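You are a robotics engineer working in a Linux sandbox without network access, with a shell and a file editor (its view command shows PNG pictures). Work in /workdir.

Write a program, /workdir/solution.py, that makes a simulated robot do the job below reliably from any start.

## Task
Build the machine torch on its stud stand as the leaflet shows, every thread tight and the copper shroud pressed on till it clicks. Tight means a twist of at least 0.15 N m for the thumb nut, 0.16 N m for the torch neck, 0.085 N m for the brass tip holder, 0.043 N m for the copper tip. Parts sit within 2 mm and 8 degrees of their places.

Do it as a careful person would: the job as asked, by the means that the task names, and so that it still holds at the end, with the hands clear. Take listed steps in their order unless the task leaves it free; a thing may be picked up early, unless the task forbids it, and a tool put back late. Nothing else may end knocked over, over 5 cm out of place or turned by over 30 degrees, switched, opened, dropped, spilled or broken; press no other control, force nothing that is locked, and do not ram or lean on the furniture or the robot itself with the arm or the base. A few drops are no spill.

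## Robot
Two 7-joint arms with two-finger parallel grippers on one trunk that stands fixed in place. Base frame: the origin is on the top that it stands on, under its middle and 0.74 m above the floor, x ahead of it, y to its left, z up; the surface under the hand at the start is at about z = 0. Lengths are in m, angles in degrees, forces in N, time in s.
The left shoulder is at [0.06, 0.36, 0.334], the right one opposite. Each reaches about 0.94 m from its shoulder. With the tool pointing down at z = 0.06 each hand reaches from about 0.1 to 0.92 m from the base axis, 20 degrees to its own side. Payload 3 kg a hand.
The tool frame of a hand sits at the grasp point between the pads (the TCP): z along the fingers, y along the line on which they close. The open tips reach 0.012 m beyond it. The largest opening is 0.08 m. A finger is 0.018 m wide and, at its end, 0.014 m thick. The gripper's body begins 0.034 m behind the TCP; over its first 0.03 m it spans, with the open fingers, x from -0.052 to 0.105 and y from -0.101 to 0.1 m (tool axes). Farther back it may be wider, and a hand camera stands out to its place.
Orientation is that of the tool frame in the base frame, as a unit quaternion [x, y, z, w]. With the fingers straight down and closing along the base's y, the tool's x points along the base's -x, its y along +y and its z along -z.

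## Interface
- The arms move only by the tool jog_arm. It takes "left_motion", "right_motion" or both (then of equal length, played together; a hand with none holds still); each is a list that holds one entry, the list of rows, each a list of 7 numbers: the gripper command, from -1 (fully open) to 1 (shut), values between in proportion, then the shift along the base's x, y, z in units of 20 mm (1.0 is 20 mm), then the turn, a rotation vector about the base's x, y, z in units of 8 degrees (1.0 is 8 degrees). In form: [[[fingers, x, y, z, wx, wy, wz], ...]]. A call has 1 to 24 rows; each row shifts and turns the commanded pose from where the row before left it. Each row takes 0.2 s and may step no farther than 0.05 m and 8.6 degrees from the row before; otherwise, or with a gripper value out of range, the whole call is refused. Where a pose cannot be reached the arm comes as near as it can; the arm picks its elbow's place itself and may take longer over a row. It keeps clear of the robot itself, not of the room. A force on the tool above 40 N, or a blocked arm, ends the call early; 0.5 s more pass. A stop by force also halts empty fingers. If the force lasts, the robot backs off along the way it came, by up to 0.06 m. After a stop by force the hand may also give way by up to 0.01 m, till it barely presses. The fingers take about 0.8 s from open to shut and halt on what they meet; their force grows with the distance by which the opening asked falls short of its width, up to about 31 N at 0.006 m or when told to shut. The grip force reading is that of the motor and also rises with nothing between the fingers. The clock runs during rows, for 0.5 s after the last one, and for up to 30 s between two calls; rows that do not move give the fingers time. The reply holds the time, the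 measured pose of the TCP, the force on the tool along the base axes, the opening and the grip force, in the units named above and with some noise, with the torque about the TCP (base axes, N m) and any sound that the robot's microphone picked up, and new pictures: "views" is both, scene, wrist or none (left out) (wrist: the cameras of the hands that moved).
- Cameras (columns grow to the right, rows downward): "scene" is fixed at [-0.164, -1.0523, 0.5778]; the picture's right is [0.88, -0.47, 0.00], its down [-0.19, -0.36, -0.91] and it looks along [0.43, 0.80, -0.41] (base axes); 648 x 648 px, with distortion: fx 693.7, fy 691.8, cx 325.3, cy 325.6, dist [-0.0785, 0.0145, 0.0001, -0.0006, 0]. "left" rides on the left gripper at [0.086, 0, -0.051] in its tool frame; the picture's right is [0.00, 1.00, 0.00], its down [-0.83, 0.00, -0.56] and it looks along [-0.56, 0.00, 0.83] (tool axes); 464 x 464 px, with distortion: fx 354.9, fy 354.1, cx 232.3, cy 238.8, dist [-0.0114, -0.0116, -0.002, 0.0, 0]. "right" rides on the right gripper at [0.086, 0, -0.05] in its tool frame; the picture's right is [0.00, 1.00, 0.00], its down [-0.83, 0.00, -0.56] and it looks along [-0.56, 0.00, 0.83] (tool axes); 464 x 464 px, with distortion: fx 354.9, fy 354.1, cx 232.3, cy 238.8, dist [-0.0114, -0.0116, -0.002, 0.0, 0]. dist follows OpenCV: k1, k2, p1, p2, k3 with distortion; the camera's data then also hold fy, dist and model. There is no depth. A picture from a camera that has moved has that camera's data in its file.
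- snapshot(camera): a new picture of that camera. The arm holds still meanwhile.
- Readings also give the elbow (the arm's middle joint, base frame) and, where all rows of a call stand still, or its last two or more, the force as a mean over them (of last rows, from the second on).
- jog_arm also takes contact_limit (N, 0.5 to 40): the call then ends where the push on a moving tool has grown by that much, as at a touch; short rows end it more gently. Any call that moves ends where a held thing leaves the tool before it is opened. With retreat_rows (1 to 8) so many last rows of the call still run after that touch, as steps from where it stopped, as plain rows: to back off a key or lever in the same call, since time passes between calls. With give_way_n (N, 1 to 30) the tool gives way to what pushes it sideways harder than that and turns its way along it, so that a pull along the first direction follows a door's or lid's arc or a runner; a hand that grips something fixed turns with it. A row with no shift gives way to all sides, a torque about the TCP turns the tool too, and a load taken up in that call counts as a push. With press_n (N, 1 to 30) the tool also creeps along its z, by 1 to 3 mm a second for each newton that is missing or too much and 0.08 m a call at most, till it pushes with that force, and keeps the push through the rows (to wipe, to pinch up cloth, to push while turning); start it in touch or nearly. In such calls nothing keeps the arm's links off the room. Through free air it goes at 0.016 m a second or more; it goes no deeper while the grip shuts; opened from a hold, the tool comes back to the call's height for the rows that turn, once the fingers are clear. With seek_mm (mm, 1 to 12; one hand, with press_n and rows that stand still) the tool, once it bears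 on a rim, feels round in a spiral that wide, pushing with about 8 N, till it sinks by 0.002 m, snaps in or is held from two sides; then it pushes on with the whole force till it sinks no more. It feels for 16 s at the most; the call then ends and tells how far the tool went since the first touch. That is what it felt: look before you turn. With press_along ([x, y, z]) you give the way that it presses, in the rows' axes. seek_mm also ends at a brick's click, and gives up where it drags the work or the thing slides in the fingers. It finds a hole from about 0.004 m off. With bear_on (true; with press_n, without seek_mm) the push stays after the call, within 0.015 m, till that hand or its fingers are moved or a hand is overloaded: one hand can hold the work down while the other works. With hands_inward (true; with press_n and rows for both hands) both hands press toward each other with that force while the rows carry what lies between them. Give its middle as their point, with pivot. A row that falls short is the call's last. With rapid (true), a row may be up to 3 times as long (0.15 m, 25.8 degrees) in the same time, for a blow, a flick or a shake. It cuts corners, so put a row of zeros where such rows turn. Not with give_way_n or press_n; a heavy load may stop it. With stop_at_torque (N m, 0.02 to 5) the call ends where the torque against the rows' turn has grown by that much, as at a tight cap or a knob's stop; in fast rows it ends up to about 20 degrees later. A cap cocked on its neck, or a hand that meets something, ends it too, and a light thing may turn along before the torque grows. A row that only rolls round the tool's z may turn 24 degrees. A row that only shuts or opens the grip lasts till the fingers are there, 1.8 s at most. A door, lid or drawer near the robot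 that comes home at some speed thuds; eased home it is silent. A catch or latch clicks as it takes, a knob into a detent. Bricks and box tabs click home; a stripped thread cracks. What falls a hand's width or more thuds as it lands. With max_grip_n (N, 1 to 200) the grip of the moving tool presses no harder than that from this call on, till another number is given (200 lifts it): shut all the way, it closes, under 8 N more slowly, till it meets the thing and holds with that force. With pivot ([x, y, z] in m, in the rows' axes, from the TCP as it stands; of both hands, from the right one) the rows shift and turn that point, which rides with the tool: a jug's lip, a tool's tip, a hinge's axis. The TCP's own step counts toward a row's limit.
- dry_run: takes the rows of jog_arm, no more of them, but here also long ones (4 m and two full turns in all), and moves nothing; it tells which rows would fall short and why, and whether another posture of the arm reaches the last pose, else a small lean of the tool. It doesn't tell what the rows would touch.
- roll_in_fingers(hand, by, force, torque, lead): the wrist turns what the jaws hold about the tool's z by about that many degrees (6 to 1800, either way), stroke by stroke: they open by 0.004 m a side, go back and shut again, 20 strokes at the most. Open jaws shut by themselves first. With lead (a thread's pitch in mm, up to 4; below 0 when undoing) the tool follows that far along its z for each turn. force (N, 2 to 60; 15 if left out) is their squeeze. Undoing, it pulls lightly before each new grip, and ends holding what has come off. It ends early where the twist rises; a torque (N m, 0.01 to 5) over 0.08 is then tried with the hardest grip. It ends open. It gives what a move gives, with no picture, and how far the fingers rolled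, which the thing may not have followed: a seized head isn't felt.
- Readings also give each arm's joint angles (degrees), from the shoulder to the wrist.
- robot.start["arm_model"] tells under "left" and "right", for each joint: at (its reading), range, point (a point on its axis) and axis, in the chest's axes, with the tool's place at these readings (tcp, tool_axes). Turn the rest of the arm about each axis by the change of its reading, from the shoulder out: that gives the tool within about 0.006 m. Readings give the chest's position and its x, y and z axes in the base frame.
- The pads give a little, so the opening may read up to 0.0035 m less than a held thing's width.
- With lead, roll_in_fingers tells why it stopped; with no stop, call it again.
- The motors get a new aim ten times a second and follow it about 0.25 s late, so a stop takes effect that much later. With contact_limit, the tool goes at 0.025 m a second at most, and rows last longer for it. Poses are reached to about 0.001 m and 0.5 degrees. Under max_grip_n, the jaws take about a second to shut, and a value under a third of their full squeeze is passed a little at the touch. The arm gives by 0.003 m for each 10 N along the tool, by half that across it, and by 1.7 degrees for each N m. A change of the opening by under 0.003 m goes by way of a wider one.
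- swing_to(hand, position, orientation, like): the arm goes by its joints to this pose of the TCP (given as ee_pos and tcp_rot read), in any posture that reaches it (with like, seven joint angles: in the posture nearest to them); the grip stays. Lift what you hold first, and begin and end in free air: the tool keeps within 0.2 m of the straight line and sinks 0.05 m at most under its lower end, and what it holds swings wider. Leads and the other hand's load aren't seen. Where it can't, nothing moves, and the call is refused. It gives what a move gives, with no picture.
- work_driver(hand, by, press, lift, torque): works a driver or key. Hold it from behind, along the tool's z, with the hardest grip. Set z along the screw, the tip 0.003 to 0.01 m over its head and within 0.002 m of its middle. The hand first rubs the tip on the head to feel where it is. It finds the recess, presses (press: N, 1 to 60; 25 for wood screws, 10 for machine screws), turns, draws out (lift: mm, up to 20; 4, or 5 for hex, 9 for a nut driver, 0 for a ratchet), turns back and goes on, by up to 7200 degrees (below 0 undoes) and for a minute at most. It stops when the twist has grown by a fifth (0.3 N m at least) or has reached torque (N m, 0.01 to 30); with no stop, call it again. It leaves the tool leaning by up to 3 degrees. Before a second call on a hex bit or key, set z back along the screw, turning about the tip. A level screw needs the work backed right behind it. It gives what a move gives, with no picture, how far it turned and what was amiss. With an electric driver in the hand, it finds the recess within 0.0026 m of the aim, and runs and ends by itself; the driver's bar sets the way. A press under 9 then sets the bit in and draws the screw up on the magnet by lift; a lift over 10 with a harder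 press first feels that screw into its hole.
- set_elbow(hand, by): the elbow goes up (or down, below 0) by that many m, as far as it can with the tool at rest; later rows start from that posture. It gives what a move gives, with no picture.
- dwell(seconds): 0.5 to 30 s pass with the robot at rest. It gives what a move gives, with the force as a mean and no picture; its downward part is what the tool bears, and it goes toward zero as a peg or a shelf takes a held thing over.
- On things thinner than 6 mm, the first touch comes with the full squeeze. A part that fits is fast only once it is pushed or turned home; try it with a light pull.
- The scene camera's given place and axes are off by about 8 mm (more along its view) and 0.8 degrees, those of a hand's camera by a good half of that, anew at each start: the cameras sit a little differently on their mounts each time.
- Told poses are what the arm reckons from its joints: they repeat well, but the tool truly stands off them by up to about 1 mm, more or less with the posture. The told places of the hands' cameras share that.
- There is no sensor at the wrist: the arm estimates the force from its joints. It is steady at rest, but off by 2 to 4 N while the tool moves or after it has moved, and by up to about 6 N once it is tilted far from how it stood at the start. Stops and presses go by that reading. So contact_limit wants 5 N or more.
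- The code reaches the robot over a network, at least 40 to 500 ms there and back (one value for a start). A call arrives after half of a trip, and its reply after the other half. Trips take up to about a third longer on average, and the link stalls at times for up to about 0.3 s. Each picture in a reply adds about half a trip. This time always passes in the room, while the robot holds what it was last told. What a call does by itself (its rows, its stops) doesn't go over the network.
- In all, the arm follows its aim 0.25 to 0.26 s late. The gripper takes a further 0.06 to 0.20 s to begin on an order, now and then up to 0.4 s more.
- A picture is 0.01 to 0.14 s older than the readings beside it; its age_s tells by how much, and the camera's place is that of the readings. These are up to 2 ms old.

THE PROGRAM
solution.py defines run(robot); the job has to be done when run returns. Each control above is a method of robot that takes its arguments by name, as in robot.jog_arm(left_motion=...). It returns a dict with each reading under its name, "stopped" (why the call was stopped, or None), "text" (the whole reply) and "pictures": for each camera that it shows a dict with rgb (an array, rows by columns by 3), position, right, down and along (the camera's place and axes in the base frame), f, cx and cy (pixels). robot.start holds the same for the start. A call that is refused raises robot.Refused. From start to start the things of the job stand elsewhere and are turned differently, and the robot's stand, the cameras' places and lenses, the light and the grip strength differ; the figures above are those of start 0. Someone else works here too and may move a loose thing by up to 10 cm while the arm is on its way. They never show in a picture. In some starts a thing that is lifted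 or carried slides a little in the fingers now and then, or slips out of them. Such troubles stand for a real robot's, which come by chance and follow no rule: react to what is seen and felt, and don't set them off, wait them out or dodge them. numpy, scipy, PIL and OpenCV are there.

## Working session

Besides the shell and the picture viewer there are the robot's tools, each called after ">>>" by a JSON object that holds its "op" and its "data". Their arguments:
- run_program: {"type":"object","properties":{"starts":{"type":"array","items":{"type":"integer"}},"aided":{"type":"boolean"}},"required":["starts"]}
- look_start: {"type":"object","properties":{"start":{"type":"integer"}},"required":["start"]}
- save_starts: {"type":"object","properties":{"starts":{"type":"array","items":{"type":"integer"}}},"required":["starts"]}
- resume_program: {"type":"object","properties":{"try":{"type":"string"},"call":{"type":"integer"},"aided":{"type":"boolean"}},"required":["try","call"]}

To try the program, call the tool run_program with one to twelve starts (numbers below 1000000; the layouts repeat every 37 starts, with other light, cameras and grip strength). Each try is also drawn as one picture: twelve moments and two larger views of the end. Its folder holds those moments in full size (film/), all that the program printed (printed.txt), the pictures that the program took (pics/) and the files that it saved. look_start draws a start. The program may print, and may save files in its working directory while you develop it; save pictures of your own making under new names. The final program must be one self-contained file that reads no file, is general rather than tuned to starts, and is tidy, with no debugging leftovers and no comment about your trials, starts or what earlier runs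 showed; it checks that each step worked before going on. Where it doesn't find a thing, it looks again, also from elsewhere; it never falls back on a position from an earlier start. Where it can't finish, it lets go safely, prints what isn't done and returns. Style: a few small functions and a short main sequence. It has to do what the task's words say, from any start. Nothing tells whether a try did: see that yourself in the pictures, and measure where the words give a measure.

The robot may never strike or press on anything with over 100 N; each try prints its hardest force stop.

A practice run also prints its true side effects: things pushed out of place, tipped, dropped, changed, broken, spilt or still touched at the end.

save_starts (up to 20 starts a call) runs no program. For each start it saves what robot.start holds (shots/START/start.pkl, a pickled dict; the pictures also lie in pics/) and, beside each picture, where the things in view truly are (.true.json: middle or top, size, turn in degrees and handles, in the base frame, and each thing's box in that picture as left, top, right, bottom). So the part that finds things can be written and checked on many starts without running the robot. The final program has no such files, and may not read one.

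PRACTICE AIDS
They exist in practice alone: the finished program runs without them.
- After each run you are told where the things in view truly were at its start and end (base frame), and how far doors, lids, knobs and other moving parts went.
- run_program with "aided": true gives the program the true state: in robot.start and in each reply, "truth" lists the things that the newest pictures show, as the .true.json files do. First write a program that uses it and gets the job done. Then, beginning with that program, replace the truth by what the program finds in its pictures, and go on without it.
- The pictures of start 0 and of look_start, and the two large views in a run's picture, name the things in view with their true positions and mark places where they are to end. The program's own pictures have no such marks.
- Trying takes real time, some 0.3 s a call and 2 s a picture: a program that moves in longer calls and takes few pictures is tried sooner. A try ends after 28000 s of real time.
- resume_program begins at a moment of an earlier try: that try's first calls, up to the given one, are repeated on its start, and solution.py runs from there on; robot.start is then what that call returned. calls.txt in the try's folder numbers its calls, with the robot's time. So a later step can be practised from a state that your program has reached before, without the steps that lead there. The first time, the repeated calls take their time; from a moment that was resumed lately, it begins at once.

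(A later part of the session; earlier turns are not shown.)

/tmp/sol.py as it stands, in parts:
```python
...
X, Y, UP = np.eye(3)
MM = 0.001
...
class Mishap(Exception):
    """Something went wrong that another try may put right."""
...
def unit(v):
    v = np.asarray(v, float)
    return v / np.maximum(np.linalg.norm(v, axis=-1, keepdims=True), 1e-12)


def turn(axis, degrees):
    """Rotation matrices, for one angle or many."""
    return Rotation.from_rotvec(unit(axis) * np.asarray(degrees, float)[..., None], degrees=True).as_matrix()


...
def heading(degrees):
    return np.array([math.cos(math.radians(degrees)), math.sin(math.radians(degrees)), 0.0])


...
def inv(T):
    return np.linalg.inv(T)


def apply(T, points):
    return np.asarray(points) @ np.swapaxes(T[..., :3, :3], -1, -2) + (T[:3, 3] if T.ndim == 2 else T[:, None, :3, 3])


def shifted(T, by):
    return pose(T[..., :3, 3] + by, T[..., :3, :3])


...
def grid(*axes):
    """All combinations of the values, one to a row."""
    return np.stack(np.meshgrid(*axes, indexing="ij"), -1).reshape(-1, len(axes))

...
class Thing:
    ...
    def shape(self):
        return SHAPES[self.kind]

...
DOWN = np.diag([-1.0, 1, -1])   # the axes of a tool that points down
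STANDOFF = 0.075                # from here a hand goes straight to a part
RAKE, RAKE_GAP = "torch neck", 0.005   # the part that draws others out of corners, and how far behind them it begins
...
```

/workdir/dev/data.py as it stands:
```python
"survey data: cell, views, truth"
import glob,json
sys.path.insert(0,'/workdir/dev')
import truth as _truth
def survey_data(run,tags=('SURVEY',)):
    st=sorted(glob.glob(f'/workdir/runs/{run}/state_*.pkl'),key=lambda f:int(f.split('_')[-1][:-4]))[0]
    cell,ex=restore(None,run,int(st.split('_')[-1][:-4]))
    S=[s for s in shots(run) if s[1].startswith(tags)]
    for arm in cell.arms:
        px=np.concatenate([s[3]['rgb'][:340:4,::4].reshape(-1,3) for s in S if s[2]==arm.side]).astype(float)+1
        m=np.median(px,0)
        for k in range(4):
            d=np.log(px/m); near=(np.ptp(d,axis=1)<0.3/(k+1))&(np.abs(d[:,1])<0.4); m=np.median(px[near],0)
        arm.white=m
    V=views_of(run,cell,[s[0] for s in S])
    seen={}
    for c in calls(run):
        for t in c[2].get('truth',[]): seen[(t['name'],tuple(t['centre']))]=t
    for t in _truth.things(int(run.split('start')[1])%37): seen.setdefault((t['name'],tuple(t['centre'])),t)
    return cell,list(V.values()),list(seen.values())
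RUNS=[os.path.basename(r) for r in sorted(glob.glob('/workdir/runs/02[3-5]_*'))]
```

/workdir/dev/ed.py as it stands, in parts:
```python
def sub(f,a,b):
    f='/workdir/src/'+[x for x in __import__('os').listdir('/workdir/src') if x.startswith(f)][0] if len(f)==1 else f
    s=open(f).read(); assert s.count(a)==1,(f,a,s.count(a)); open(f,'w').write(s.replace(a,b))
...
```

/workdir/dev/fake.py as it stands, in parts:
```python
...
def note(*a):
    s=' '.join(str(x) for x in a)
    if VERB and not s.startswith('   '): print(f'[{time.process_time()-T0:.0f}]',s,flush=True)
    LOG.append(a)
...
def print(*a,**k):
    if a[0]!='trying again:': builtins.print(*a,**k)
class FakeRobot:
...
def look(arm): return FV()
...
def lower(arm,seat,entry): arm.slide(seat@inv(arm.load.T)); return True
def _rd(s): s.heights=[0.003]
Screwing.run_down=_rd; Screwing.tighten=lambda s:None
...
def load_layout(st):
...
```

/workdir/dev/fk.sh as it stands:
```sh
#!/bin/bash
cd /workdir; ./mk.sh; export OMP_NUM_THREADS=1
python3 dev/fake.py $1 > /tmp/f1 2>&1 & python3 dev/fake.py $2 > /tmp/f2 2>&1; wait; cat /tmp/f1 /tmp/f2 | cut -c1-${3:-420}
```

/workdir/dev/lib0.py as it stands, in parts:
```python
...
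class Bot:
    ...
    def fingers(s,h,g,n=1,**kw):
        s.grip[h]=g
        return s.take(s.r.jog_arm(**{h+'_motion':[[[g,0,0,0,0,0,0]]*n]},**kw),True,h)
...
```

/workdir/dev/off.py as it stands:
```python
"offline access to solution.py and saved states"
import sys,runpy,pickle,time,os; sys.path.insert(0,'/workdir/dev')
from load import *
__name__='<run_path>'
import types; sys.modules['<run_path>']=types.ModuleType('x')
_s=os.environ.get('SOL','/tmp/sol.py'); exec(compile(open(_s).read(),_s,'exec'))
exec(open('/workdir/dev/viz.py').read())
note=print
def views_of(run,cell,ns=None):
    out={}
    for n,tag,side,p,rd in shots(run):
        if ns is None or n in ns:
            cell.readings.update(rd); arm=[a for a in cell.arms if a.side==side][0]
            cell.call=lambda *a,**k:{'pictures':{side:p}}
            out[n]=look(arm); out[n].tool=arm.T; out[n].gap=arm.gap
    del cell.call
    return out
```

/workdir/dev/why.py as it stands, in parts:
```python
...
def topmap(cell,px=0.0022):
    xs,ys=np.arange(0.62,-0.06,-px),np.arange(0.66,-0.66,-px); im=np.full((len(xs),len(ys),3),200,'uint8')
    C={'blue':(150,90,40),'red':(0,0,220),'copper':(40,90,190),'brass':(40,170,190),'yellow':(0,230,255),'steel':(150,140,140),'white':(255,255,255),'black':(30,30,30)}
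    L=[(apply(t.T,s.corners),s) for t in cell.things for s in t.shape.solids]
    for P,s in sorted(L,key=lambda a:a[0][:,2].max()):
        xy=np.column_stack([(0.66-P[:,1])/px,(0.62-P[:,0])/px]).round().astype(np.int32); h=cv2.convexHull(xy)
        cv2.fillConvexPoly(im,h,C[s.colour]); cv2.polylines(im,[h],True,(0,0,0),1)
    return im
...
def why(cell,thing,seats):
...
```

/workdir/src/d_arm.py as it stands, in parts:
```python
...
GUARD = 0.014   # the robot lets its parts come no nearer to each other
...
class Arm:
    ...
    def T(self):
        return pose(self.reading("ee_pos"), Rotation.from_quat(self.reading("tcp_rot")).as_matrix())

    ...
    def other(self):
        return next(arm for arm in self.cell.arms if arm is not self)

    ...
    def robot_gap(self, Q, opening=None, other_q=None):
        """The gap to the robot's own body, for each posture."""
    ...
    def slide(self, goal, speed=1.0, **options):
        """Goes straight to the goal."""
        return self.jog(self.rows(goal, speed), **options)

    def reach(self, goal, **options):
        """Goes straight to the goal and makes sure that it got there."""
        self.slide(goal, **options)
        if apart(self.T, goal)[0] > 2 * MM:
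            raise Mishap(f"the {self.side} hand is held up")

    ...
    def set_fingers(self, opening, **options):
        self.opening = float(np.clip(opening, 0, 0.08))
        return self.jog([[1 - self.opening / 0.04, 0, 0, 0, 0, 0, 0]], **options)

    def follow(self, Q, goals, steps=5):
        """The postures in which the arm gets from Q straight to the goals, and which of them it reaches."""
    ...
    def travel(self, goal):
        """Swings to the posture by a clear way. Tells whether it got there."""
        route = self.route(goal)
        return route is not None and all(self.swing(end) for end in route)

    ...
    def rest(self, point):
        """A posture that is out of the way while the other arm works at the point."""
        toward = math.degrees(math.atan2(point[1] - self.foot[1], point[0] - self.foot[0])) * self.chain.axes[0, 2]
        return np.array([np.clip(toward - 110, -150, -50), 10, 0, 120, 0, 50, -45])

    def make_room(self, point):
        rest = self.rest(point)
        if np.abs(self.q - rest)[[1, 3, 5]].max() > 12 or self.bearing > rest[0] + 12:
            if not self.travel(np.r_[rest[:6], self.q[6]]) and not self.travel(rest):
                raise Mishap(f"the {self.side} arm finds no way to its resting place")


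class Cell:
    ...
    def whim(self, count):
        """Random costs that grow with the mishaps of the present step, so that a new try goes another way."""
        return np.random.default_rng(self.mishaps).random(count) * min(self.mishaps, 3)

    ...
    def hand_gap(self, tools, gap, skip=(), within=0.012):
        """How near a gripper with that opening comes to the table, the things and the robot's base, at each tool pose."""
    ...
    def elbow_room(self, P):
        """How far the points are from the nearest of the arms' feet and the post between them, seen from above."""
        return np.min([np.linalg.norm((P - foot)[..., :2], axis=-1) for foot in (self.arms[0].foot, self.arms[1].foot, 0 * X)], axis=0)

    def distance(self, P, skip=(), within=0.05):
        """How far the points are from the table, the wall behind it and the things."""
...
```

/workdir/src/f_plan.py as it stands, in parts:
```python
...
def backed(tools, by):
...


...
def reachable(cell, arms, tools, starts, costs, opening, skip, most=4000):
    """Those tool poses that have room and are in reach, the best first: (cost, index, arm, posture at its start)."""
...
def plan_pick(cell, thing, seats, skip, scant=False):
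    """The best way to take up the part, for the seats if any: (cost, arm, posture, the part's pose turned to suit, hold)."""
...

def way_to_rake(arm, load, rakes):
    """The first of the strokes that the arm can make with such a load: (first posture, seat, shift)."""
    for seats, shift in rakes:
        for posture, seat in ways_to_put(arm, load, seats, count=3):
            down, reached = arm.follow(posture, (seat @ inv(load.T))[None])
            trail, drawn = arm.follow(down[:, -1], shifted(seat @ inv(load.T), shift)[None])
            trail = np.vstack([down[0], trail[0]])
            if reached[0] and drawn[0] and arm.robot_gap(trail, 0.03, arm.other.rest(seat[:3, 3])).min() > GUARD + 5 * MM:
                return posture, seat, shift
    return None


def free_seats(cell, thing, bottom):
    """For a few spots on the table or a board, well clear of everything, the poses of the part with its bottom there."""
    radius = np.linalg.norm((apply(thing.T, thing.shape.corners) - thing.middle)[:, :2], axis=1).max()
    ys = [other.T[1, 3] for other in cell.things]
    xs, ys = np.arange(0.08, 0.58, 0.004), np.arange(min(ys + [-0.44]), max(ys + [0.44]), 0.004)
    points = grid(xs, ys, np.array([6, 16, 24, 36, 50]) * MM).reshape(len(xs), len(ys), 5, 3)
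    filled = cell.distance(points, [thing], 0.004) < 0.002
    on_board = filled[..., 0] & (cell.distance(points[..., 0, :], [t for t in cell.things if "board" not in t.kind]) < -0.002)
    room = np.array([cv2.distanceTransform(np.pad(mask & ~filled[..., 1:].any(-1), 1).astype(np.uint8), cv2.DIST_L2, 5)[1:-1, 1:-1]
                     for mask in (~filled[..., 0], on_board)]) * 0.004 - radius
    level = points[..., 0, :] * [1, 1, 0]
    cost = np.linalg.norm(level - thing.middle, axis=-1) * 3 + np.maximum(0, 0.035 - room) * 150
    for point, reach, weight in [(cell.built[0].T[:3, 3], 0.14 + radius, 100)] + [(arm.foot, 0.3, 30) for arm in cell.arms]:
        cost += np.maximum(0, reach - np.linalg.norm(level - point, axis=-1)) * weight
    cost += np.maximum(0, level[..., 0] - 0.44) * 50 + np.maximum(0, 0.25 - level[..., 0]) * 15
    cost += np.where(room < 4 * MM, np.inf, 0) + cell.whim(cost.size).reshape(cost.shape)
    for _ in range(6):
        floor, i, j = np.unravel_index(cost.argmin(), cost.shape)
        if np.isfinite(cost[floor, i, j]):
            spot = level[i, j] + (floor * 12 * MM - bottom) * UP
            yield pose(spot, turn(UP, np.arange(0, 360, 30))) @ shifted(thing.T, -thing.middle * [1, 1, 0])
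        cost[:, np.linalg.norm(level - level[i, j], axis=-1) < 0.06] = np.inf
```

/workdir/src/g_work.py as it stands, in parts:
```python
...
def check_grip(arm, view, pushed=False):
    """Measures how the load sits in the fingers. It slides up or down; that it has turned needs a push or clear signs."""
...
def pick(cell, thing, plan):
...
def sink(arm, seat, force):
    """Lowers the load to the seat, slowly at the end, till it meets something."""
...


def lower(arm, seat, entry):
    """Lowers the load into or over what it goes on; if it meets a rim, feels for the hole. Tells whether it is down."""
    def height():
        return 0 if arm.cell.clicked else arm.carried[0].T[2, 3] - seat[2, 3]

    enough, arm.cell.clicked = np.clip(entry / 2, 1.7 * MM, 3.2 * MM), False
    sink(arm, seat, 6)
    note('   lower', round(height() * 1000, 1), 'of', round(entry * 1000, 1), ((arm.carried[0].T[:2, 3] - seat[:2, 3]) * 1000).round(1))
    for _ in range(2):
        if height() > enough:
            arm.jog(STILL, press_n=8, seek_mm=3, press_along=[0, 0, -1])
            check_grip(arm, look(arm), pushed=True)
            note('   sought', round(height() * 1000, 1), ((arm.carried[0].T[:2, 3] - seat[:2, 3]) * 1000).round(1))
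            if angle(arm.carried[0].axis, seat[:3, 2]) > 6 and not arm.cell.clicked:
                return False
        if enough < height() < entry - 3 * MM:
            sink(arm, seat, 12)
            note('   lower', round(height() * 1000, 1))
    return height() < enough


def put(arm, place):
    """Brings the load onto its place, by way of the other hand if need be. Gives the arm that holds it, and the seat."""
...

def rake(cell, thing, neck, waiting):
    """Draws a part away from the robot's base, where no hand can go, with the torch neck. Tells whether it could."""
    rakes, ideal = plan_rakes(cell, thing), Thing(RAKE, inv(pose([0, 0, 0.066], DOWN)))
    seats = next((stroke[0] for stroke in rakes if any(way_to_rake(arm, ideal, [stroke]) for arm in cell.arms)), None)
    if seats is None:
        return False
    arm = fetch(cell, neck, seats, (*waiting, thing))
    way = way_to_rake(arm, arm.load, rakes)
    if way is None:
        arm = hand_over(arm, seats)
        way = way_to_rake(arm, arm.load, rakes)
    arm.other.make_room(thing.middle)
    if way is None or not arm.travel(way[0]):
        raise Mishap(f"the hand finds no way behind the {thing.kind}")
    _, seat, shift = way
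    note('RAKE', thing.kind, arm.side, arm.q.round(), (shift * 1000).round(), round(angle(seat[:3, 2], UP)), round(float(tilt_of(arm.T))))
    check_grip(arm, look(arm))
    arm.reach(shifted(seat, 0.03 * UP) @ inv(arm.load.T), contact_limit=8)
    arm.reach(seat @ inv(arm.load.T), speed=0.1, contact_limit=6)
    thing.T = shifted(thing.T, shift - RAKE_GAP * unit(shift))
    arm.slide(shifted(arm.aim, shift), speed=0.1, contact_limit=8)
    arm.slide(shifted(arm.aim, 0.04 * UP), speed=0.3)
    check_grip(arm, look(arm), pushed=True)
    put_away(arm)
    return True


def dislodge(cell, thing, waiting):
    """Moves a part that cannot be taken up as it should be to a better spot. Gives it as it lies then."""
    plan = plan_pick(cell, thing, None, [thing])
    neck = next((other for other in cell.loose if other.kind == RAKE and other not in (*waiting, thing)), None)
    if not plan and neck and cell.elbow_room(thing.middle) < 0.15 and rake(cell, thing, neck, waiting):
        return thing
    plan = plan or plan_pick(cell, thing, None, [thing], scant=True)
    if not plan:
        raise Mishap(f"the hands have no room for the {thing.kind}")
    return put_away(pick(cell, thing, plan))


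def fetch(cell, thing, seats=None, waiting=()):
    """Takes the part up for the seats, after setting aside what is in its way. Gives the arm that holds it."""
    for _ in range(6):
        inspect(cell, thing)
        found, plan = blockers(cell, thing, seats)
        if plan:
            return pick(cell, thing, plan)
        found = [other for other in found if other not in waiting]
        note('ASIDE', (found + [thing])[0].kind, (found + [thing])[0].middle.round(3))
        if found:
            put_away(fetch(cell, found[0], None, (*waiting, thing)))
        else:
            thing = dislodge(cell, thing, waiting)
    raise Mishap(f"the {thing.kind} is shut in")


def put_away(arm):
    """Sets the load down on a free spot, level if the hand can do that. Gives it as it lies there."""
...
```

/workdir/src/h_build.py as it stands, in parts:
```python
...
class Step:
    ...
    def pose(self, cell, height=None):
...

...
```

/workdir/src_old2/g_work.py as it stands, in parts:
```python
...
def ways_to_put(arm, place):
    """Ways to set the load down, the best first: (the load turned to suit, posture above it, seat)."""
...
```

```bash
cd /workdir; export OMP_NUM_THREADS=1; cat > /tmp/d1.py <<'E'
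exec(open('/workdir/dev/why.py').read())
cell=load_layout('13'); T0=time.process_time()
t=[t for t in cell.loose if t.kind=='copper tip'][0]
why(cell,t,None)
t=dislodge(cell,t,())
why(cell,t,None)
print(t.T.round(4),t.box)
E
cat > /tmp/d2.py <<'E'
exec(open('/workdir/dev/why.py').read())
cell=load_layout('11'); T0=time.process_time()
for t in cell.loose:
    if t.kind in('copper tip','spring housing'): why(cell,t,None); print(plan_pick(cell,t,None,[t],True) is not None, time.process_time()-T0)
cv2.imwrite('/tmp/a.png',topmap(cell,0.0012))
E
python3 /tmp/d1.py & python3 /tmp/d2.py; wait; cat src/c_vision* | grep -n "def \|^class"
```

```text
spring housing [490. 122.   8.] tilt 0 r [np.float64(0.491), np.float64(0.646)] bottom 0.2
 options 450 direct 450 [-50. -40. -30. -20. -10.   0.  10.  20.  30.  40.  50.] takers 
  direct: tilt ok 396 room 0
  any: tilt ok 396 room 0
True 0.2717843
copper tip [293. -86.   5.] tilt 90 r [np.float64(0.503), np.float64(0.36)] bottom -0.3
 options 664 direct 664 [-130. -120. -110. -100.  -90.  -80.  -70.  -60.  -50.  -40.   40.   50.   60.   70.   80.   90.  100.  110.  120.  130.] takers 
  direct: tilt ok 570 room 0
  any: tilt ok 570 room 0
False 0.7984820199999999
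copper tip [257. -93.  12.] tilt 90 r [np.float64(0.494), np.float64(0.332)] bottom 7.3
 options 664 direct 664 [-140. -130. -120. -110. -100.  -90.  -80.  -70.  -60.  -50.   50.   60.   70.   80.   90.  100.  110.  120.  130.  140.] takers 
  direct: tilt ok 2768 room 0
  any: tilt ok 2768 room 0
copper tip [436.  80.   3.] tilt 90 r [np.float64(0.469), np.float64(0.579)] bottom -2.0
 options 664 direct 664 [-140. -130. -120. -110. -100.  -90.  -80.  -70.  -60.  -50.   50.   60.   70.   80.   90.  100.  110.  120.  130.  140.] takers 
  direct: tilt ok 144 room 0
  any: tilt ok 144 room 0
10:def sample(image, xy, how=cv2.INTER_LINEAR, border=cv2.BORDER_REPLICATE):
18:def pixels(image, xy):
22:def hidden(P, eye, things):
37:class View:
40:    def __init__(self, picture, arm):
51:    def eye(self):
55:    def tones(self):
62:    def colours(self):
70:    def detail(self):
75:    def unexplained(self, things):
89:    def project(self, P):
99:    def rays(self, xy):
105:    def depth(self, P):
108:    def shows(self, P, xy=None):
114:    def outline(self, thing, others=()):
125:    def find_edges(self, xy, normals, width):
141:    def edge_share(self, xy, normals, tolerance):
156:def leeway(thing, spread, about=None):
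164:def fit(thing, views, spread=FREE, others=(), about=None, first=None):
186:def rate(thing, views, others=(), trust=0.0):
202:def clash(thing, others):
208:def merit(edge, colour, spill):
212:def glance(shape, T, sights, blur):
234:def track(thing, views, spread, others, about=None):
238:    def odds(middles):
252:def in_sight(thing, view, others):
257:def spots(shape, sights, places):
279:def lowering(shape, spot, things):
291:    def lower(T):
298:def attitudes(kind):
313:def climb(kind, spot, sights, others):
335:def levelled(thing):
342:def refit(thing, views, others):
354:def settle_on(kind, middles, views, others):
368:def nearest_views(views, point):
372:def candidates(kind, views, known, tries):
386:def lacking(kind, known):
390:def take_stock(views, known, mistaken=()):
392:    def worth(thing):Traceback (most recent call last):
  File "/tmp/d1.py", line 7, in <module>
    print(t.T.round(4),t.box)
    ~~~~~^^^^^^^^^^^^^^^^^^^^
  File "<string>", line 11, in print
ValueError: The truth value of an array with more than one element is ambiguous. Use a.any() or a.all()
```

View /tmp/a.png

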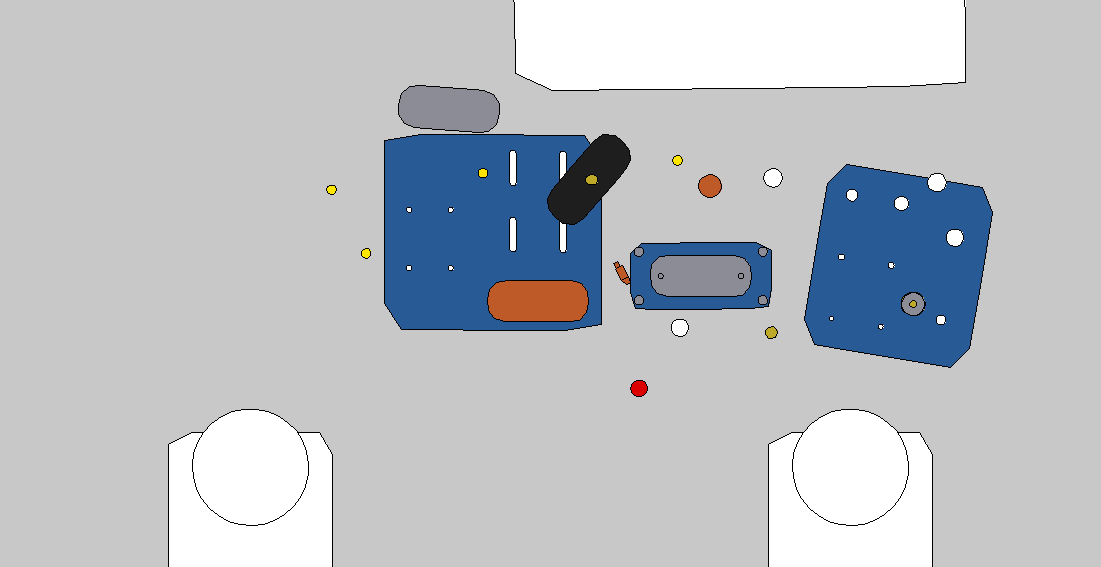

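```bash
cd /workdir; cat src/c_vision*
```

```text
# ------------------------------------------------------------------ pictures

EDGE = 0.012   # the change of tone over a pixel that counts as half an edge
DETAIL = 1.5e-4
BLUR = 0.4 * MM
QUARTER = np.array([[0, 1], [-1, 0]], np.float32)


def sample(image, xy, how=cv2.INTER_LINEAR, border=cv2.BORDER_REPLICATE):
    """The image's values at the points (any leading shape)."""
    flat = np.asarray(xy, np.float32).reshape(-1, 2)
    places = np.resize(flat, (math.ceil(max(len(flat), 1) / 200), 200, 2))
    values = cv2.remap(image, places, None, how, borderMode=border)
    return values.reshape(-1, *image.shape[2:])[:len(flat)].reshape(*xy.shape[:-1], *image.shape[2:])


def pixels(image, xy):
    return sample(image, xy, cv2.INTER_NEAREST, cv2.BORDER_CONSTANT)


def hidden(P, eye, things):
    """Which of the points lie behind the things."""
    way, covered = unit(eye - P), np.zeros(len(P), bool)
    for thing in things:
        ahead = np.maximum(((thing.middle - P) * way).sum(1), 0)
        size = thing.shape.size
        if (np.linalg.norm(P + ahead[:, None] * way - thing.middle, axis=1) < size).any():
            ahead = np.maximum(ahead - size, 1.5 * MM)
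            for _ in range(10):
                distance = thing.distance(P + ahead[:, None] * way)
                covered |= distance < -0.2 * MM
                ahead += np.maximum(distance + 0.5 * MM, 1.5 * MM)
    return covered


class View:
    """A picture of a hand's camera, with the camera's corrected pose."""

    def __init__(self, picture, arm):
        self.arm, self.rgb = arm, picture["rgb"]
        self.told = frame(picture["position"], picture["along"], picture["right"])
        self.T = self.told @ arm.mount
        self.focal, self.centre = (picture["f"], picture["fy"]), (picture["cx"], picture["cy"])
        self.dist = [float(k) for k in picture["dist"]]
        self.size = self.rgb.shape[0]
        self.carried = arm.carried
        self.robot = np.full(self.rgb.shape[:2], 9999, np.uint16)   # how many mm away the robot's own body is

    @property
    def eye(self):
        return self.T[:3, 3]

    @cached_property
    def tones(self):
        """Lightness, red against green, and yellow against blue."""
        rgb = cv2.GaussianBlur(self.rgb.astype(np.float32) / np.float32(self.arm.white), (0, 0), 0.7)
        r, g, b = cv2.split(np.sqrt(rgb + np.float32(0.05)))
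        return cv2.merge([(r + g + b) / 3, 1.2 * (r - g), 1.2 * ((r + g) / 2 - b)])

    @cached_property
    def colours(self):
        """For each pixel, the bits of the colours that it may be."""
        light, a, b = cv2.split(cv2.GaussianBlur(self.tones, (0, 0), 0.7))
        image = cv2.merge([np.degrees(np.arctan2(b, a)), np.hypot(a, b) / light, light])
        bits = sum(cv2.inRange(image, *(tuple(map(float, end)) for end in COLOURS[name])) & BIT[name] for name in COLOURS)
        return np.where(self.robot < 9999, bits & (255 - GREYS), bits)

    @cached_property
    def detail(self):
        """From 0 to 1, how much the lightness changes in every direction near each pixel."""
        least = cv2.cornerMinEigenVal(self.tones[..., 0], 9, 3)
        return least / (least + np.float32(DETAIL))

    def unexplained(self, things):
        """The colours that are left when those of the known things are taken out."""
        bits = self.colours.copy()
        for thing in things:
            for solid in thing.shape.solids:
                xy = self.project(apply(thing.T, solid.corners)).round().astype(np.int32)
                low, high = np.clip([xy.min(0) - 3, xy.max(0) + 4], 0, self.size)
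                if (high > low).all():
                    hull, part = cv2.convexHull(xy - low), bits[low[1]:high[1], low[0]:high[0]]
                    gone = 255 if thing.kind == "leaflet" else KIN.get(solid.colour, GREYS)
                    mask = cv2.fillConvexPoly(np.zeros_like(part), hull, gone)
                    part &= ~cv2.polylines(mask, [hull], True, gone | GREYS, 4)
        return bits

    def project(self, P):
        T = inv(self.T).astype(P.dtype)
        x, y, z = np.moveaxis(P @ T[:3, :3].T + T[:3, 3], -1, 0)
        x, y = (np.clip(v / np.maximum(z, 1e-3), -1.3, 1.3) for v in (x, y))
        k1, k2, p1, p2, _ = self.dist
        rr = x * x + y * y
        stretch = 1 + rr * (k1 + rr * k2) + 2 * (p2 * x + p1 * y)
        return np.stack([(x * stretch + rr * p2) * self.focal[0] + self.centre[0],
                         (y * stretch + rr * p1) * self.focal[1] + self.centre[1]], -1)

    def rays(self, xy):
        """The rays through the pixels, in the camera's frame."""
        K = np.array([[self.focal[0], 0, self.centre[0]], [0, self.focal[1], self.centre[1]], [0, 0, 1]])
        flat = cv2.undistortPoints(np.asarray(xy, float).reshape(-1, 1, 2), K, np.array(self.dist))[:, 0]
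        return np.column_stack([flat, np.ones(len(flat))])

    def depth(self, P):
        return np.maximum((P - self.eye) @ self.T[:3, 2], 0.01)

    def shows(self, P, xy=None):
        """Which of the points are in the picture and not behind the robot."""
        xy = self.project(P) if xy is None else xy
        inside = np.abs(xy - self.size / 2) < self.size / 2 - 4
        return inside[..., 0] & inside[..., 1] & (pixels(self.robot, xy) * MM > self.depth(P))

    def outline(self, thing, others=()):
        """The thing's edge points in sight (in the room, in the picture), their normals, and its faces in sight."""
        edges, tangents, skin, colours = thing.shape.seen_from(apply(inv(thing.T), self.eye))
        P = apply(thing.T, np.vstack([edges, skin]))
        xy = self.project(P)
        covers = [*others, *(load for load in self.carried if load.kind != thing.kind)]
        shown = self.shows(P, xy) & ~hidden(P, self.eye, covers)
        a, b = np.flatnonzero(shown[:len(edges)]), shown[len(edges):]
        along = unit(self.project(P[a] + 1e-4 * tangents[a] @ thing.T[:3, :3].T) - xy[a])
        return P[a], xy[a], along @ QUARTER, xy[len(edges):][b], colours[b], shown.mean()

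    def find_edges(self, xy, normals, width):
        """For each point, the offset along its normal to the likeliest edge, and how clear that edge is (0 to 1)."""
        offsets = np.arange(-width - 1, width + 1.01, 0.5)
        line = xy[:, None] + offsets[:, None] * normals[:, None]
        profiles = [sample(self.tones, line + k * (normals @ QUARTER)[:, None]) for k in (-1, 0, 1)]
        profile = sum(profiles) / 3
        slope = np.linalg.norm(profile[:, 2:] - profile[:, :-2], axis=2)
        left, middle, right = slope[:, :-2], slope[:, 1:-1], slope[:, 2:]
        power = np.maximum(middle ** 2 - 0.5 * ((profiles[2] - profiles[0])[:, 2:-2] ** 2).sum(2), 0)   # a crossing edge has none
        offsets = offsets[2:-2]
        merit = power ** 0.25 * (middle >= left) * (middle >= right) * np.exp(-0.7 * (offsets / width) ** 2)
        best = np.arange(len(xy)), merit.argmax(1)
        l, m, r = left[best], middle[best], right[best]
        between = np.clip(0.25 * (l - r) / np.minimum(l - 2 * m + r, -1e-9), -0.3, 0.3)
        return offsets[best[1]] + between, (merit[best] > 0) * power[best] / (power[best] + EDGE ** 2)

    def edge_share(self, xy, normals, tolerance):
        """Which share of an outline lies on edges, in the direction in which it does so least."""
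        offsets, clear = self.find_edges(xy, normals, round(3.4 * tolerance) / 2)
        found = normals.T @ (normals * (clear * np.exp(-(offsets / tolerance) ** 2))[:, None])
        return np.linalg.eigvals(inv(normals.T @ normals + 0.01 * np.eye(2)) @ found).real.min()


# ------------------------------------------------------------------ finding things in pictures

FREE = (20, 20, 20, 20, 20, 20)        # how far a guess may be off: mm along x, y, z and degrees about them
LEVEL = (20, 20, 0.3, 0.001, 0.001, 20)
FAINT, LIKELY, SURE = 0.14, 0.2, 0.28  # the least ratings of a thing that is kept in sight, found, and checked off
TRUST = 0.5                            # the trust in a thing that was seen or felt there just now


def leeway(thing, spread, about=None):
    """A matrix whose columns are the shifts and turns that the spread allows, along and about the axes of a pose."""
    about = pose(thing.middle) if about is None else about
    columns = np.kron(np.eye(2), about[:3, :3])
    columns[:3, 3:] = np.cross(about[:3, :3].T, thing.middle - about[:3, 3]).T
    return columns * np.array(spread) * np.repeat([MM, np.pi / 180], 3)


def fit(thing, views, spread=FREE, others=(), about=None, first=None):
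    """The thing moved so that its edges lie on those in the views, beginning with its middle at first."""
    columns, centre, size = leeway(thing, spread, about), pose(thing.shape.middle), thing.shape.size
    prior, start = inv(columns).T @ inv(columns), thing.T @ centre
    T = start if first is None else first
    for width in (14, 9, 6, 6, 4, 3, 2, 2, 1.5)[0 if size > 0.09 else 2 if size > 0.04 else 4:]:
        H, g = prior, prior @ np.r_[start[:3, 3] - T[:3, 3], np.radians(turn_of(start[:3, :3] @ T[:3, :3].T))]
        for view in views:
            P, xy, normals = view.outline(Thing(thing.kind, T @ inv(centre)), others)[:3]
            if len(P) < 5:
                continue
            offsets, clear = view.find_edges(xy, normals, width)
            push = np.column_stack([((view.project(P + 1e-4 * e) - xy) * normals).sum(1) * 1e4 for e in np.eye(3)])
            swell = (push * (P - T[:3, 3])).sum(1) * BLUR / size   # an outline may seem a little too large or too small
            J = np.column_stack([push, np.cross(P - T[:3, 3], push), offsets, swell])
            sums = J.T @ (J * (clear / (1 + (offsets / (0.35 * width)) ** 2))[:, None])
            sums -= np.outer(sums[7], sums[7]) / (sums[7, 7] + 1)
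            H, g = H + sums[:6, :6], g + sums[:6, 6]
        T = nudged(T, np.linalg.solve(H, g))
    return Thing(thing.kind, T @ inv(centre))


def rate(thing, views, others=(), trust=0.0):
    """How well the views bear the thing out, from 0 to 1, by its edges and, the less it is trusted, by its colours."""
    sums, weight = np.zeros(3), 0
    for view in views:
        _, xy, normals, faces, bits, share = view.outline(thing, others)
        if len(xy) > 4 and len(faces) > 2:
            play = (0.4 * MM + 0.008 * thing.shape.size) * view.focal[0] / view.depth(thing.middle)
            edge = view.edge_share(xy, normals, max(1.2, play))
            halo = view.project(apply(thing.T, thing.shape.halo(apply(inv(thing.T), view.eye))))
            left = view.unexplained(others)
            colour = 0.35 * (pixels(view.colours, faces) & bits > 0) + 0.65 * (pixels(left, faces) & bits > 0)
            sums += share * np.array([edge, trust + (1 - trust) * colour.mean(), np.mean(pixels(left, halo) & thing.shape.hues > 0)])
            weight += share
    return merit(*sums / max(weight, 0.01)) * min(1, weight / np.clip(0.6 * len(views), 0.6, 1.4))


def clash(thing, others):
    """Which share of the thing would lie in the table or in another thing."""
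    inside = apply(thing.T, thing.shape.skin - 2.5 * MM * thing.shape.normals)
    return max(np.mean(distances < 0) for distances in [inside[:, 2]] + [other.distance(inside, 0.01) for other in others])


def merit(edge, colour, spill):
    return edge * np.minimum(1, colour / 0.8) ** 0.7 * (1 - spill) ** 1.5


def glance(shape, T, sights, blur):
    """A quick, rough rating of many poses of the shape's middle."""
    sums = weight = 0
    for view, colours in sights:
        toward = np.einsum("nij,ni->nj", T[:, :3, :3], view.eye - T[:, :3, 3])
        used, index = np.unique((toward @ OUTLOOKS.T).argmax(1), return_inverse=True)
        points, bits = (np.array(part)[index] for part in zip(*map(shape.outlook, used)))
        P = apply(T.astype(np.float32), points)
        xy = view.project(P)
        shown = view.shows(P[:, :48], xy[:, :48])
        along = xy[:, 48:96] - xy[:, :48]
        width = max(1.2, float(blur * view.focal[0] / view.depth(T[0, :3, 3])))
        normals = along @ QUARTER * (width / (np.hypot(along[..., :1], along[..., 1:]) + 1e-6))
        step = sample(view.tones, xy[:, :48] + normals) - sample(view.tones, xy[:, :48] - normals)
        step = np.einsum("nij,nij->ni", step, step)
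        seen = pixels(colours, xy[:, 96:])
        sums = sums + np.array([(shown * step / (step + (EDGE * (2.25 + 0.75 * width)) ** 2)).mean(1),
                                (seen[:, :32] & bits > 0).mean(1), (seen[:, 32:] & shape.hues > 0).mean(1)])
        weight = weight + shown.mean(1)
    return merit(*np.minimum(1, sums / np.maximum(weight, min(len(sights), 1.6))))


def track(thing, views, spread, others, about=None):
    """The thing found again, and rated, where it may have moved by about the spread."""
    rng, best, columns = np.random.default_rng(0), thing.T @ pose(thing.shape.middle), leeway(thing, spread, about)

    def odds(middles):
        return np.exp(-0.05 * ((middles - thing.middle) ** 2).sum(-1) / np.linalg.norm(columns[:3], 2) ** 2)

    sights = [(view, view.unexplained(others)) for view in views]
    for scale in (1.5, 0.6, 0.25):
        steps = scale * rng.normal(0, 1, (200, 6)) @ columns.T * (np.arange(200) > 0)[:, None]
        T = pose(best[:3, 3] + steps[:, :3], Rotation.from_rotvec(steps[:, 3:]).as_matrix() @ best[:3, :3])
        best = T[(glance(thing.shape, T, sights, 0.3 * scale * max(spread[:3]) * MM) * odds(T[:, :3, 3])).argmax()]
    near, far = (fit(thing, views, spread, others, about, first) for first in (None, best))
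    for option in (near, far):
        option.score = rate(option, views, others, TRUST)
    return far if far.score * odds(far.middle) > 1.1 * near.score * odds(near.middle) else near


def in_sight(thing, view, others):
    """Whether the view bears the thing out, as far as it can show it."""
    return rate(thing, [view], others, TRUST) >= FAINT * min(1, view.outline(thing, others)[-1] / 0.6)


def spots(shape, sights, places):
    """Of the places, those where two or more views show a patch of the shape's colours, the best first."""
    bits = np.bitwise_or.reduce(shape.colours[shape.colours != BIT["white"]])
    small_and_grey = not shape.hues and shape.round
    total, count = np.zeros((2, len(places)))
    for view, colours in sights:
        xy = view.project(places)
        shown = view.shows(places, xy)
        if shown.any():
            mask = (colours & GREYS > 0) * view.detail if small_and_grey else (colours & bits > 0).astype(np.float32)
            size = 1 + round(0.8 * shape.width * view.focal[0] / np.median(view.depth(places[shown])))
            patch = cv2.blur(mask, (size, size)) - 0.8 * cv2.blur(mask, (4 * size, 4 * size))
            total[shown] += np.sqrt(sample(patch, xy[shown]).clip(0))
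            count += shown
    evidence = (total / (count + 0.2)) ** 2 * (count > 1)
    least = max(0.03, 0.2 * evidence.max(initial=0))
    while evidence.max(initial=0) > least:
        spot = places[evidence.argmax()]
        evidence[np.linalg.norm((places - spot) * [1, 1, 0.4], axis=1) < max(min(1.7 * shape.radius, 0.06), 0.7 * shape.height)] = 0
        yield spot


def lowering(shape, spot, things):
    """A function that lowers poses of the shape's middle onto the table or the level things near the spot."""
    cells = (np.arange(100) - 50) * 2 * MM
    floor, heights = grid(spot[1] + cells, spot[0] + cells, [0])[:, [1, 0, 2]], np.zeros(100 * 100, np.float32)
    for thing in things:
        if thing.axis[2] > 0.99 and thing.distance(spot[None], 0.1)[0] < 0.08:
            local = apply(inv(thing.T), floor) * [1, 1, 0]
            for solid in thing.shape.solids:
                over = solid.distance(local + (solid.z0 + solid.z1) / 2 * UP) < -1.5 * MM
                heights[over] = np.maximum(heights[over], thing.T[2, 3] + solid.z1)
    feet = (shape.edges[::1 + len(shape.edges) // 60] - shape.middle) * [1, 1, shape.height / np.ptp(shape.edges[:, 2])]

    def lower(T):
        P = apply(T, feet)
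        under = pixels(heights.reshape(100, 100), (P[..., :2] - spot[:2]) / (2 * MM) + 50)
        return shifted(T, (under - P[..., 2]).max(1)[:, None] * UP)
    return lower


def attitudes(kind):
    """The ways in which a thing of that kind may rest, and which of them are level."""
    if kind in FIXTURES:
        tilts = [(0, 0, yaw) for yaw in range(0, 360, 12)]
    elif kind in PLATES:
        tilts = [(tilt, way, yaw) for tilt, way in ((0, 0), (20, 0), (20, 90), (20, 180), (20, 270)) for yaw in range(0, 180, 15)]
    else:
        ends = (0,) if kind in TWO_ENDED else (0, 180)
        tilts = [(end, 0, yaw) for end in ends for yaw in range(0, 60, 60 if SHAPES[kind].round else 20)]
        tilts += [(tilt, 90, yaw) for tilt in (90, 72, 108)[:3 if kind in LONG_PARTS else 1] for yaw in range(0, 180 * len(ends), 15)]
        tilts += [(abs(end - tilt), 0, yaw + tilt) for end in ends for tilt in (30, 60) for yaw in range(0, 360, 60)]
    tilt, way, yaw = np.array(tilts, float).T
    return turn(UP, yaw + way) @ turn(Y, tilt) @ turn(UP, -way), tilt % 90 == 0


def climb(kind, spot, sights, others):
    """The few likeliest resting poses of the middle near the spot: the best of a grid, bettered by ever smaller steps."""
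    shape, rng = SHAPES[kind], np.random.default_rng(0)
    lower = lowering(shape, spot, [] if kind in FIXTURES else others)
    R, level = attitudes(kind)
    shift = 0.11 * shape.width
    offsets = grid(np.arange(-2, 3), np.arange(-2, 3), [0]) * 1.4 * shift + np.linspace(-0.4, 0.4, 25)[rng.permutation(25), None] * (
        R[:, None, :, 2] * max(0, shape.height - shape.width) + R[:, None, :, 0] * (2 * shape.radius - shape.width) * (kind in PLATES))
    T = pose(spot + offsets, R[:, None])
    for keep in (20, 16, 12, 9, 7, 5, 4, 4):
        T = lower(T.reshape(-1, 4, 4)).reshape(T.shape)
        ratings = glance(shape, T.reshape(-1, 4, 4), sights, 0.6 * shift).reshape(T.shape[:2])
        order = np.argsort(-ratings.max(1) * np.where(level, 1, 0.9))[:keep]
        best, level = T[order, ratings.argmax(1)[order]], level[order]
        steps = rng.normal(0, 1, (len(best), 16, 6)) * shift * np.repeat([1, 1.5 / shape.size], 3) * (np.arange(16) > 0)[:, None]
        steps[level, :, 3:5] = 0
        R = Rotation.from_rotvec(steps[..., 3:].reshape(-1, 3)).as_matrix().reshape(-1, 16, 3, 3)
        T = pose(best[:, None, :3, 3] + steps[..., :3], R @ best[:, None, :3, :3])
        shift = max(0.66 * shift, 0.3 * MM)
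    return best


def levelled(thing):
    """The thing turned about its middle till it stands or lies level."""
    tilt, middle = angle(thing.axis, UP), pose(thing.shape.middle)
    slant = unit(np.cross(UP, thing.axis)) * math.radians(90 * round(tilt / 90) - tilt)
    return Thing(thing.kind, nudged(thing.T @ middle, np.r_[0, 0, 0, slant]) @ inv(middle))


def refit(thing, views, others):
    """The thing fitted to the views and rated: level, unless it clearly fits better at a slant."""
    options = []
    if angle(thing.axis, levelled(thing).axis) < 15:
        options.append((fit(levelled(thing), views, LEVEL), 1.4 if thing.kind in FIXTURES else 1))
    if thing.kind not in FIXTURES:
        options.append((fit(thing, views), 0.9))
    for option, odds in options:
        option.score = rate(option, views, others) * odds * max(0, 1 - 4 * clash(option, others))
    return max((option for option, _ in options), key=lambda option: option.score)


def settle_on(kind, middles, views, others):
    """The best thing that comes of these poses of its middle, or of turning the best of them about."""
    shape = SHAPES[kind]
    distinct = [T for i, T in enumerate(middles) if not any(
        np.linalg.norm(T[:3, 3] - U[:3, 3]) < 2 * MM and angle(T[:3, 2], U[:3, 2]) < 10
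        and (shape.round or angle(T[:3, 0], U[:3, 0]) < 5) for U in middles[:i])]
    things = [refit(Thing(kind, T @ pose(-shape.middle)), views, others) for T in distinct[:3]]
    flips = [turn(UP, a) for a in (90, 180, 270)] if kind in FIXTURES else [turn(X, 180)] * (kind not in PLATES + TWO_ENDED)
    for _ in range(2 if kind in FIXTURES else 1):
        best = max(things, key=lambda thing: thing.score)
        things += [refit(Thing(kind, best.T @ pose(shape.middle, R) @ pose(-shape.middle)), views, others) for R in flips]
    return max(things, key=lambda thing: thing.score)


def nearest_views(views, point):
    return sorted((view for view in views if view.shows(point[None])[0]), key=lambda view: np.linalg.norm(view.eye - point))[:4]


def candidates(kind, views, known, tries):
    """Things of that kind that the views may show besides the known ones."""
    shape, sights = SHAPES[kind], {view: view.unexplained(known) for view in views}
    step = max(3 * MM, shape.width / 8)
    heights = [0.01] if kind in FIXTURES else np.arange(0.006, max(shape.height / 2, shape.width / 2) + 0.02, 0.01)
    eyes = np.array([view.eye for view in views])
    places = grid(np.arange(0.06, 0.62, step), np.arange(eyes[:, 1].min() - 0.2, eyes[:, 1].max() + 0.2, step), heights)
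    places = places.astype(np.float32)
    for spot, _ in zip(spots(shape, sights.items(), places), range(tries)):
        close = nearest_views(views, spot)
        near = [thing for thing in known if thing.distance(spot[None], 0.2)[0] < 0.1 + shape.radius]
        yield settle_on(kind, climb(kind, spot, [(view, sights[view]) for view in close], near), close, near)


def lacking(kind, known):
    return COUNTS.get(kind, 1) - sum(thing.kind == kind for thing in known)


def take_stock(views, known, mistaken=()):
    """Adds to the known things those missing ones that the views show. Where kinds compete, the best fit wins."""
    def worth(thing):
        return thing.score / (1 + 0.5 * any(m.kind == thing.kind and apart(m.T, thing.T)[0] < 0.015 for m in mistaken))

    for group in (FIXTURES, FIXTURES, PLATES, LONG_PARTS, SMALL_PARTS, PARTS):
        found = [thing for kind in group if lacking(kind, known)
                 for thing in candidates(kind, views, known, lacking(kind, known) + 2 + 2 * (not SHAPES[kind].hues))]
        while found := [thing for thing in found if lacking(thing.kind, known) and worth(thing) > LIKELY]:
            known.append(max(found, key=worth))
            found.remove(known[-1])
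            for i, thing in enumerate(found):
                if known[-1].distance(thing.middle[None], 0.2)[0] < thing.shape.size + 0.02:
                    found[i] = refit(thing, nearest_views(views, thing.middle), known)
```

```bash
cd /workdir; cat dev/ed.py; cat > /tmp/e4.py <<'E'
exec(open('/workdir/dev/ed.py').read())
sub('f','''def free_seats(cell''','''def plan_shove(cell, thing):
    """A stroke by which shut fingers push the part out of a nook: (arm, first posture, tool pose, shift), or None."""
    corners, others = apply(thing.T, thing.shape.corners), [other for other in cell.things if other is not thing]
    strokes = []
    for bearing, length in grid(np.arange(0, 360, 5), [0.03, 0.055, 0.08]):
        way = heading(bearing)
        path = corners + np.linspace(0, length, 9)[:, None, None] * way + 3 * MM * UP
        gaps = np.min([other.distance(path, 0.03).min(1) for other in others], axis=0)
        if gaps.min() > min(gaps[0], 0) - MM and gaps[-1] > gaps[0] + 6 * MM and cell.elbow_room(thing.middle + length * way) > 0.15:
            for yaw, half in ((0, 9 * MM), (90, 14 * MM), (180, 9 * MM), (270, 14 * MM)):
                behind = thing.middle - way * (((thing.middle - corners) @ way).max() + half + RAKE_GAP)
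                tool = pose([*behind[:2], corners[:, 2].min() + 14.5 * MM], turn(UP, bearing + yaw) @ DOWN)
                strokes.append((length * 25 - gaps[-1] * 200 + half * 200, tool, (length + RAKE_GAP) * way))
    if not strokes:
        return None
    costs, tools, shifts = map(np.array, zip(*strokes))
    for share in np.linspace(0.2, 1, 5):
        costs[cell.hand_gap(shifted(tools, share * shifts), 0, [thing]) < MM] = np.inf
    for _, k, arm, posture in reachable(cell, cell.arms, tools, backed(tools, STANDOFF), costs + cell.whim(len(costs)), 0, ()):
        if can_stroke(arm, posture, tools[k], shifts[k]):
            return arm, posture, tools[k], shifts[k]
    return None


def free_seats(cell''')
put('f','def way_to_rake','def plan_shove','''def can_stroke(arm, posture, tool, shift):
    """Whether the arm gets from the posture straight to the tool pose and on by the shift."""
    down, reached = arm.follow(posture, tool[None])
    along, drawn = arm.follow(down[:, -1], shifted(tool, shift)[None])
    trail = np.vstack([down[0], along[0]])
    return reached[0] and drawn[0] and arm.robot_gap(trail, 0.03, arm.other.rest(tool[:3, 3])).min() > GUARD + 5 * MM


def way_to_rake(arm, load, rakes):
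    """The first of the strokes that the arm can make with such a load: (first posture, seat, shift), or None."""
    return next(((posture, seat, shift) for seats, shift in rakes for posture, seat in ways_to_put(arm, load, seats, count=3)
                 if can_stroke(arm, posture, seat @ inv(load.T), shift)), None)


''')
sub('g','''def rake(cell''','''def stroke(arm, thing, tool, shift):
    """Comes down behind the part, pushes it along and rises again."""
    arm.reach(shifted(tool, 0.03 * UP), contact_limit=8)
    arm.reach(tool, speed=0.1, contact_limit=6)
    thing.T = shifted(thing.T, shift - RAKE_GAP * unit(shift))
    arm.slide(shifted(arm.aim, shift), speed=0.1, contact_limit=10)
    arm.slide(shifted(arm.aim, -2 * MM * unit(shift)))
    arm.slide(shifted(arm.aim, 0.05 * UP), speed=0.3)


def shove(cell, thing):
    """Pushes a part out of a nook with shut fingers."""
    plan = plan_shove(cell, thing)
    if plan is None:
        raise Mishap(f"the hands have no room for the {thing.kind}")
    arm, posture, tool, shift = plan
    note('RAKE', 'shove', thing.kind, arm.side, (shift * 1000).round(), tool[:3, 0].round(2))
    arm.other.make_room(thing.middle)
    arm.set_fingers(0, max_grip_n=10)
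    if not arm.travel(posture):
        raise Mishap(f"the hand finds no way behind the {thing.kind}")
    stroke(arm, thing, tool, shift)


def rake(cell''')
put('g','''    arm.reach(shifted(seat, 0.03 * UP) @ inv(arm.load.T), contact_limit=8)''','''    check_grip(arm, look(arm), pushed=True)
    put_away''','''    stroke(arm, thing, seat @ inv(arm.load.T), shift)
''')
sub('g','''    if not plan:
        raise Mishap(f"the hands have no room for the {thing.kind}")
    return put_away(pick(cell, thing, plan))''','''    if plan:
        return put_away(pick(cell, thing, plan))
    shove(cell, thing)
    return thing''')
sub('dev/fake.py','def _rd(s)','def sink(arm,seat,force): arm.slide(seat@inv(arm.load.T))\ndef _rd(s)')
sub('dev/fake.py',"if a[0]!='trying again:'","if not(isinstance(a[0],str) and a[0]=='trying again:')")
E
python3 /tmp/e4.py; grep -n "def put" -A8 dev/ed.py; sed -n '/^def rake/,/^def fetch/p' src/g_work.py; timeout 400 dev/fk.sh 11,12,15,27 13,25,31,36 900
```

```text
def sub(f,a,b):
    f='/workdir/src/'+[x for x in __import__('os').listdir('/workdir/src') if x.startswith(f)][0] if len(f)==1 else f
    s=open(f).read(); assert s.count(a)==1,(f,a,s.count(a)); open(f,'w').write(s.replace(a,b))
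def put(f,start,end,new):
    "replaces from start up to (not including) end"
    f='/workdir/src/'+[x for x in __import__('os').listdir('/workdir/src') if x.startswith(f)][0]
    s=open(f).read(); assert s.count(start)==1,(f,start,s.count(start)); i=s.index(start); j=s.index(end,i+1) if end else len(s); open(f,'w').write(s[:i]+new+s[j:])
4:def put(f,start,end,new):
5-    "replaces from start up to (not including) end"
6-    f='/workdir/src/'+[x for x in __import__('os').listdir('/workdir/src') if x.startswith(f)][0]
7-    s=open(f).read(); assert s.count(start)==1,(f,start,s.count(start)); i=s.index(start); j=s.index(end,i+1) if end else len(s); open(f,'w').write(s[:i]+new+s[j:])
def rake(cell, thing, neck, waiting):
    """Draws a part away from the robot's base, where no hand can go, with the torch neck. Tells whether it could."""
    rakes, ideal = plan_rakes(cell, thing), Thing(RAKE, inv(pose([0, 0, 0.066], DOWN)))
    seats = next((stroke[0] for stroke in rakes if any(way_to_rake(arm, ideal, [stroke]) for arm in cell.arms)), None)
    if seats is None:
        return False
    arm = fetch(cell, neck, seats, (*waiting, thing))
    way = way_to_rake(arm, arm.load, rakes)
    if way is None:
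        arm = hand_over(arm, seats)
        way = way_to_rake(arm, arm.load, rakes)
    arm.other.make_room(thing.middle)
    if way is None or not arm.travel(way[0]):
        raise Mishap(f"the hand finds no way behind the {thing.kind}")
    _, seat, shift = way
    note('RAKE', thing.kind, arm.side, arm.q.round(), (shift * 1000).round(), round(angle(seat[:3, 2], UP)), round(float(tilt_of(arm.T))))
    check_grip(arm, look(arm))
    stroke(arm, thing, seat @ inv(arm.load.T), shift)
    check_grip(arm, look(arm), pushed=True)
    put_away(arm)
    return True


def dislodge(cell, thing, waiting):
    """Moves a part that cannot be taken up as it should be to a better spot. Gives it as it lies then."""
    plan = plan_pick(cell, thing, None, [thing])
    neck = next((other for other in cell.loose if other.kind == RAKE and other not in (*waiting, thing)), None)
    if not plan and neck and cell.elbow_room(thing.middle) < 0.15 and rake(cell, thing, neck, waiting):
        return thing
    plan = plan or plan_pick(cell, thing, None, [thing], scant=True)
    if plan:
        return put_away(pick(cell, thing, plan))
    shove(cell, thing)
    return thing


def fetch(cell, thing, seats=None, waiting=()):
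```

```bash
cd /workdir; pkill -f fake.py; cut -c1-900 /tmp/f1 /tmp/f2
```

```text
11 FAILED  too many mishaps 240s calls 57 swings 33 ASIDE-holder holder:1.7/p-10/t10 ASIDE-tip ASIDE-tip the hands have no room for the copper tip ASIDE-tip ASIDE-tip ASIDE-tip ASIDE-tip ASIDE-tip ASIDE-tip ASIDE-tip ASIDE-tip ASIDE-tip ASIDE-tip ASIDE-tip ASIDE-tip ASIDE-tip ASIDE-tip ASIDE-tip ASIDE-tip ASIDE-tip ASIDE-tip ASIDE-tip ASIDE-tip ASIDE-tip ASIDE-tip
12 ok 68s calls 631 swings 292 ASIDE-ring ring:2.3/p180/t0 ASIDE-plate nut:3.5/p10/t10 ring:1.9/p180/t0
15 ok 61s calls 611 swings 274 ASIDE-plate ASIDE-plate plate:4.2/p40/t40 plate:5.1/p10/t10 spring:2.9/p170/t10 spring:2.6/p180/t0 ring:4.9/p180/t0 holder:4.4/p-10/t10
13 ok 80s calls 588 swings 250 ASIDE-tip ASIDE-tip tip:3.2/p-80/t10 tip:1.2/p-90/t0 neck:5.7/p-20/t20 ring:2.4/p180/t0 holder:2.1/p-10/t10 diffuser:2.3/p10/t10 tip:4.4/p80/t10
25 ok 79s calls 675 swings 322 ASIDE-nut ASIDE-nut neck:3.7/p30/t30 RAKE thumb nut left [ 67.   8.  -1. 143.  19.  67. -46.] [ 42. -50.   0.] 35 41 nut:2.6/p-10/t6 spring:9.1/p-20/t25 ring:2.0/p180/t0 holder:6.8/p-30/t30 ASIDE-shroud shroud:1.3/p-10/t10 diffuser:4.0/p170/t10
31 FAILED torch neck too many mishaps 60s calls 369 swings 149 ASIDE-diffuser diffuser:1.2/p-170/t10 spring:1.5/p180/t0 spring:2.6/p170/t10 nut:8.1/p180/t0 HO neck:6.8/p80/t18 the left arm finds no way to its resting place
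36 ok 62s calls 572 swings 248 spring:4.4/p170/t10 spring:4.0/p170/t10 nut:2.8/p-10/t10 ring:7.9/p70/t10 ASIDE-shroud diffuser:4.1/p70/t20
```

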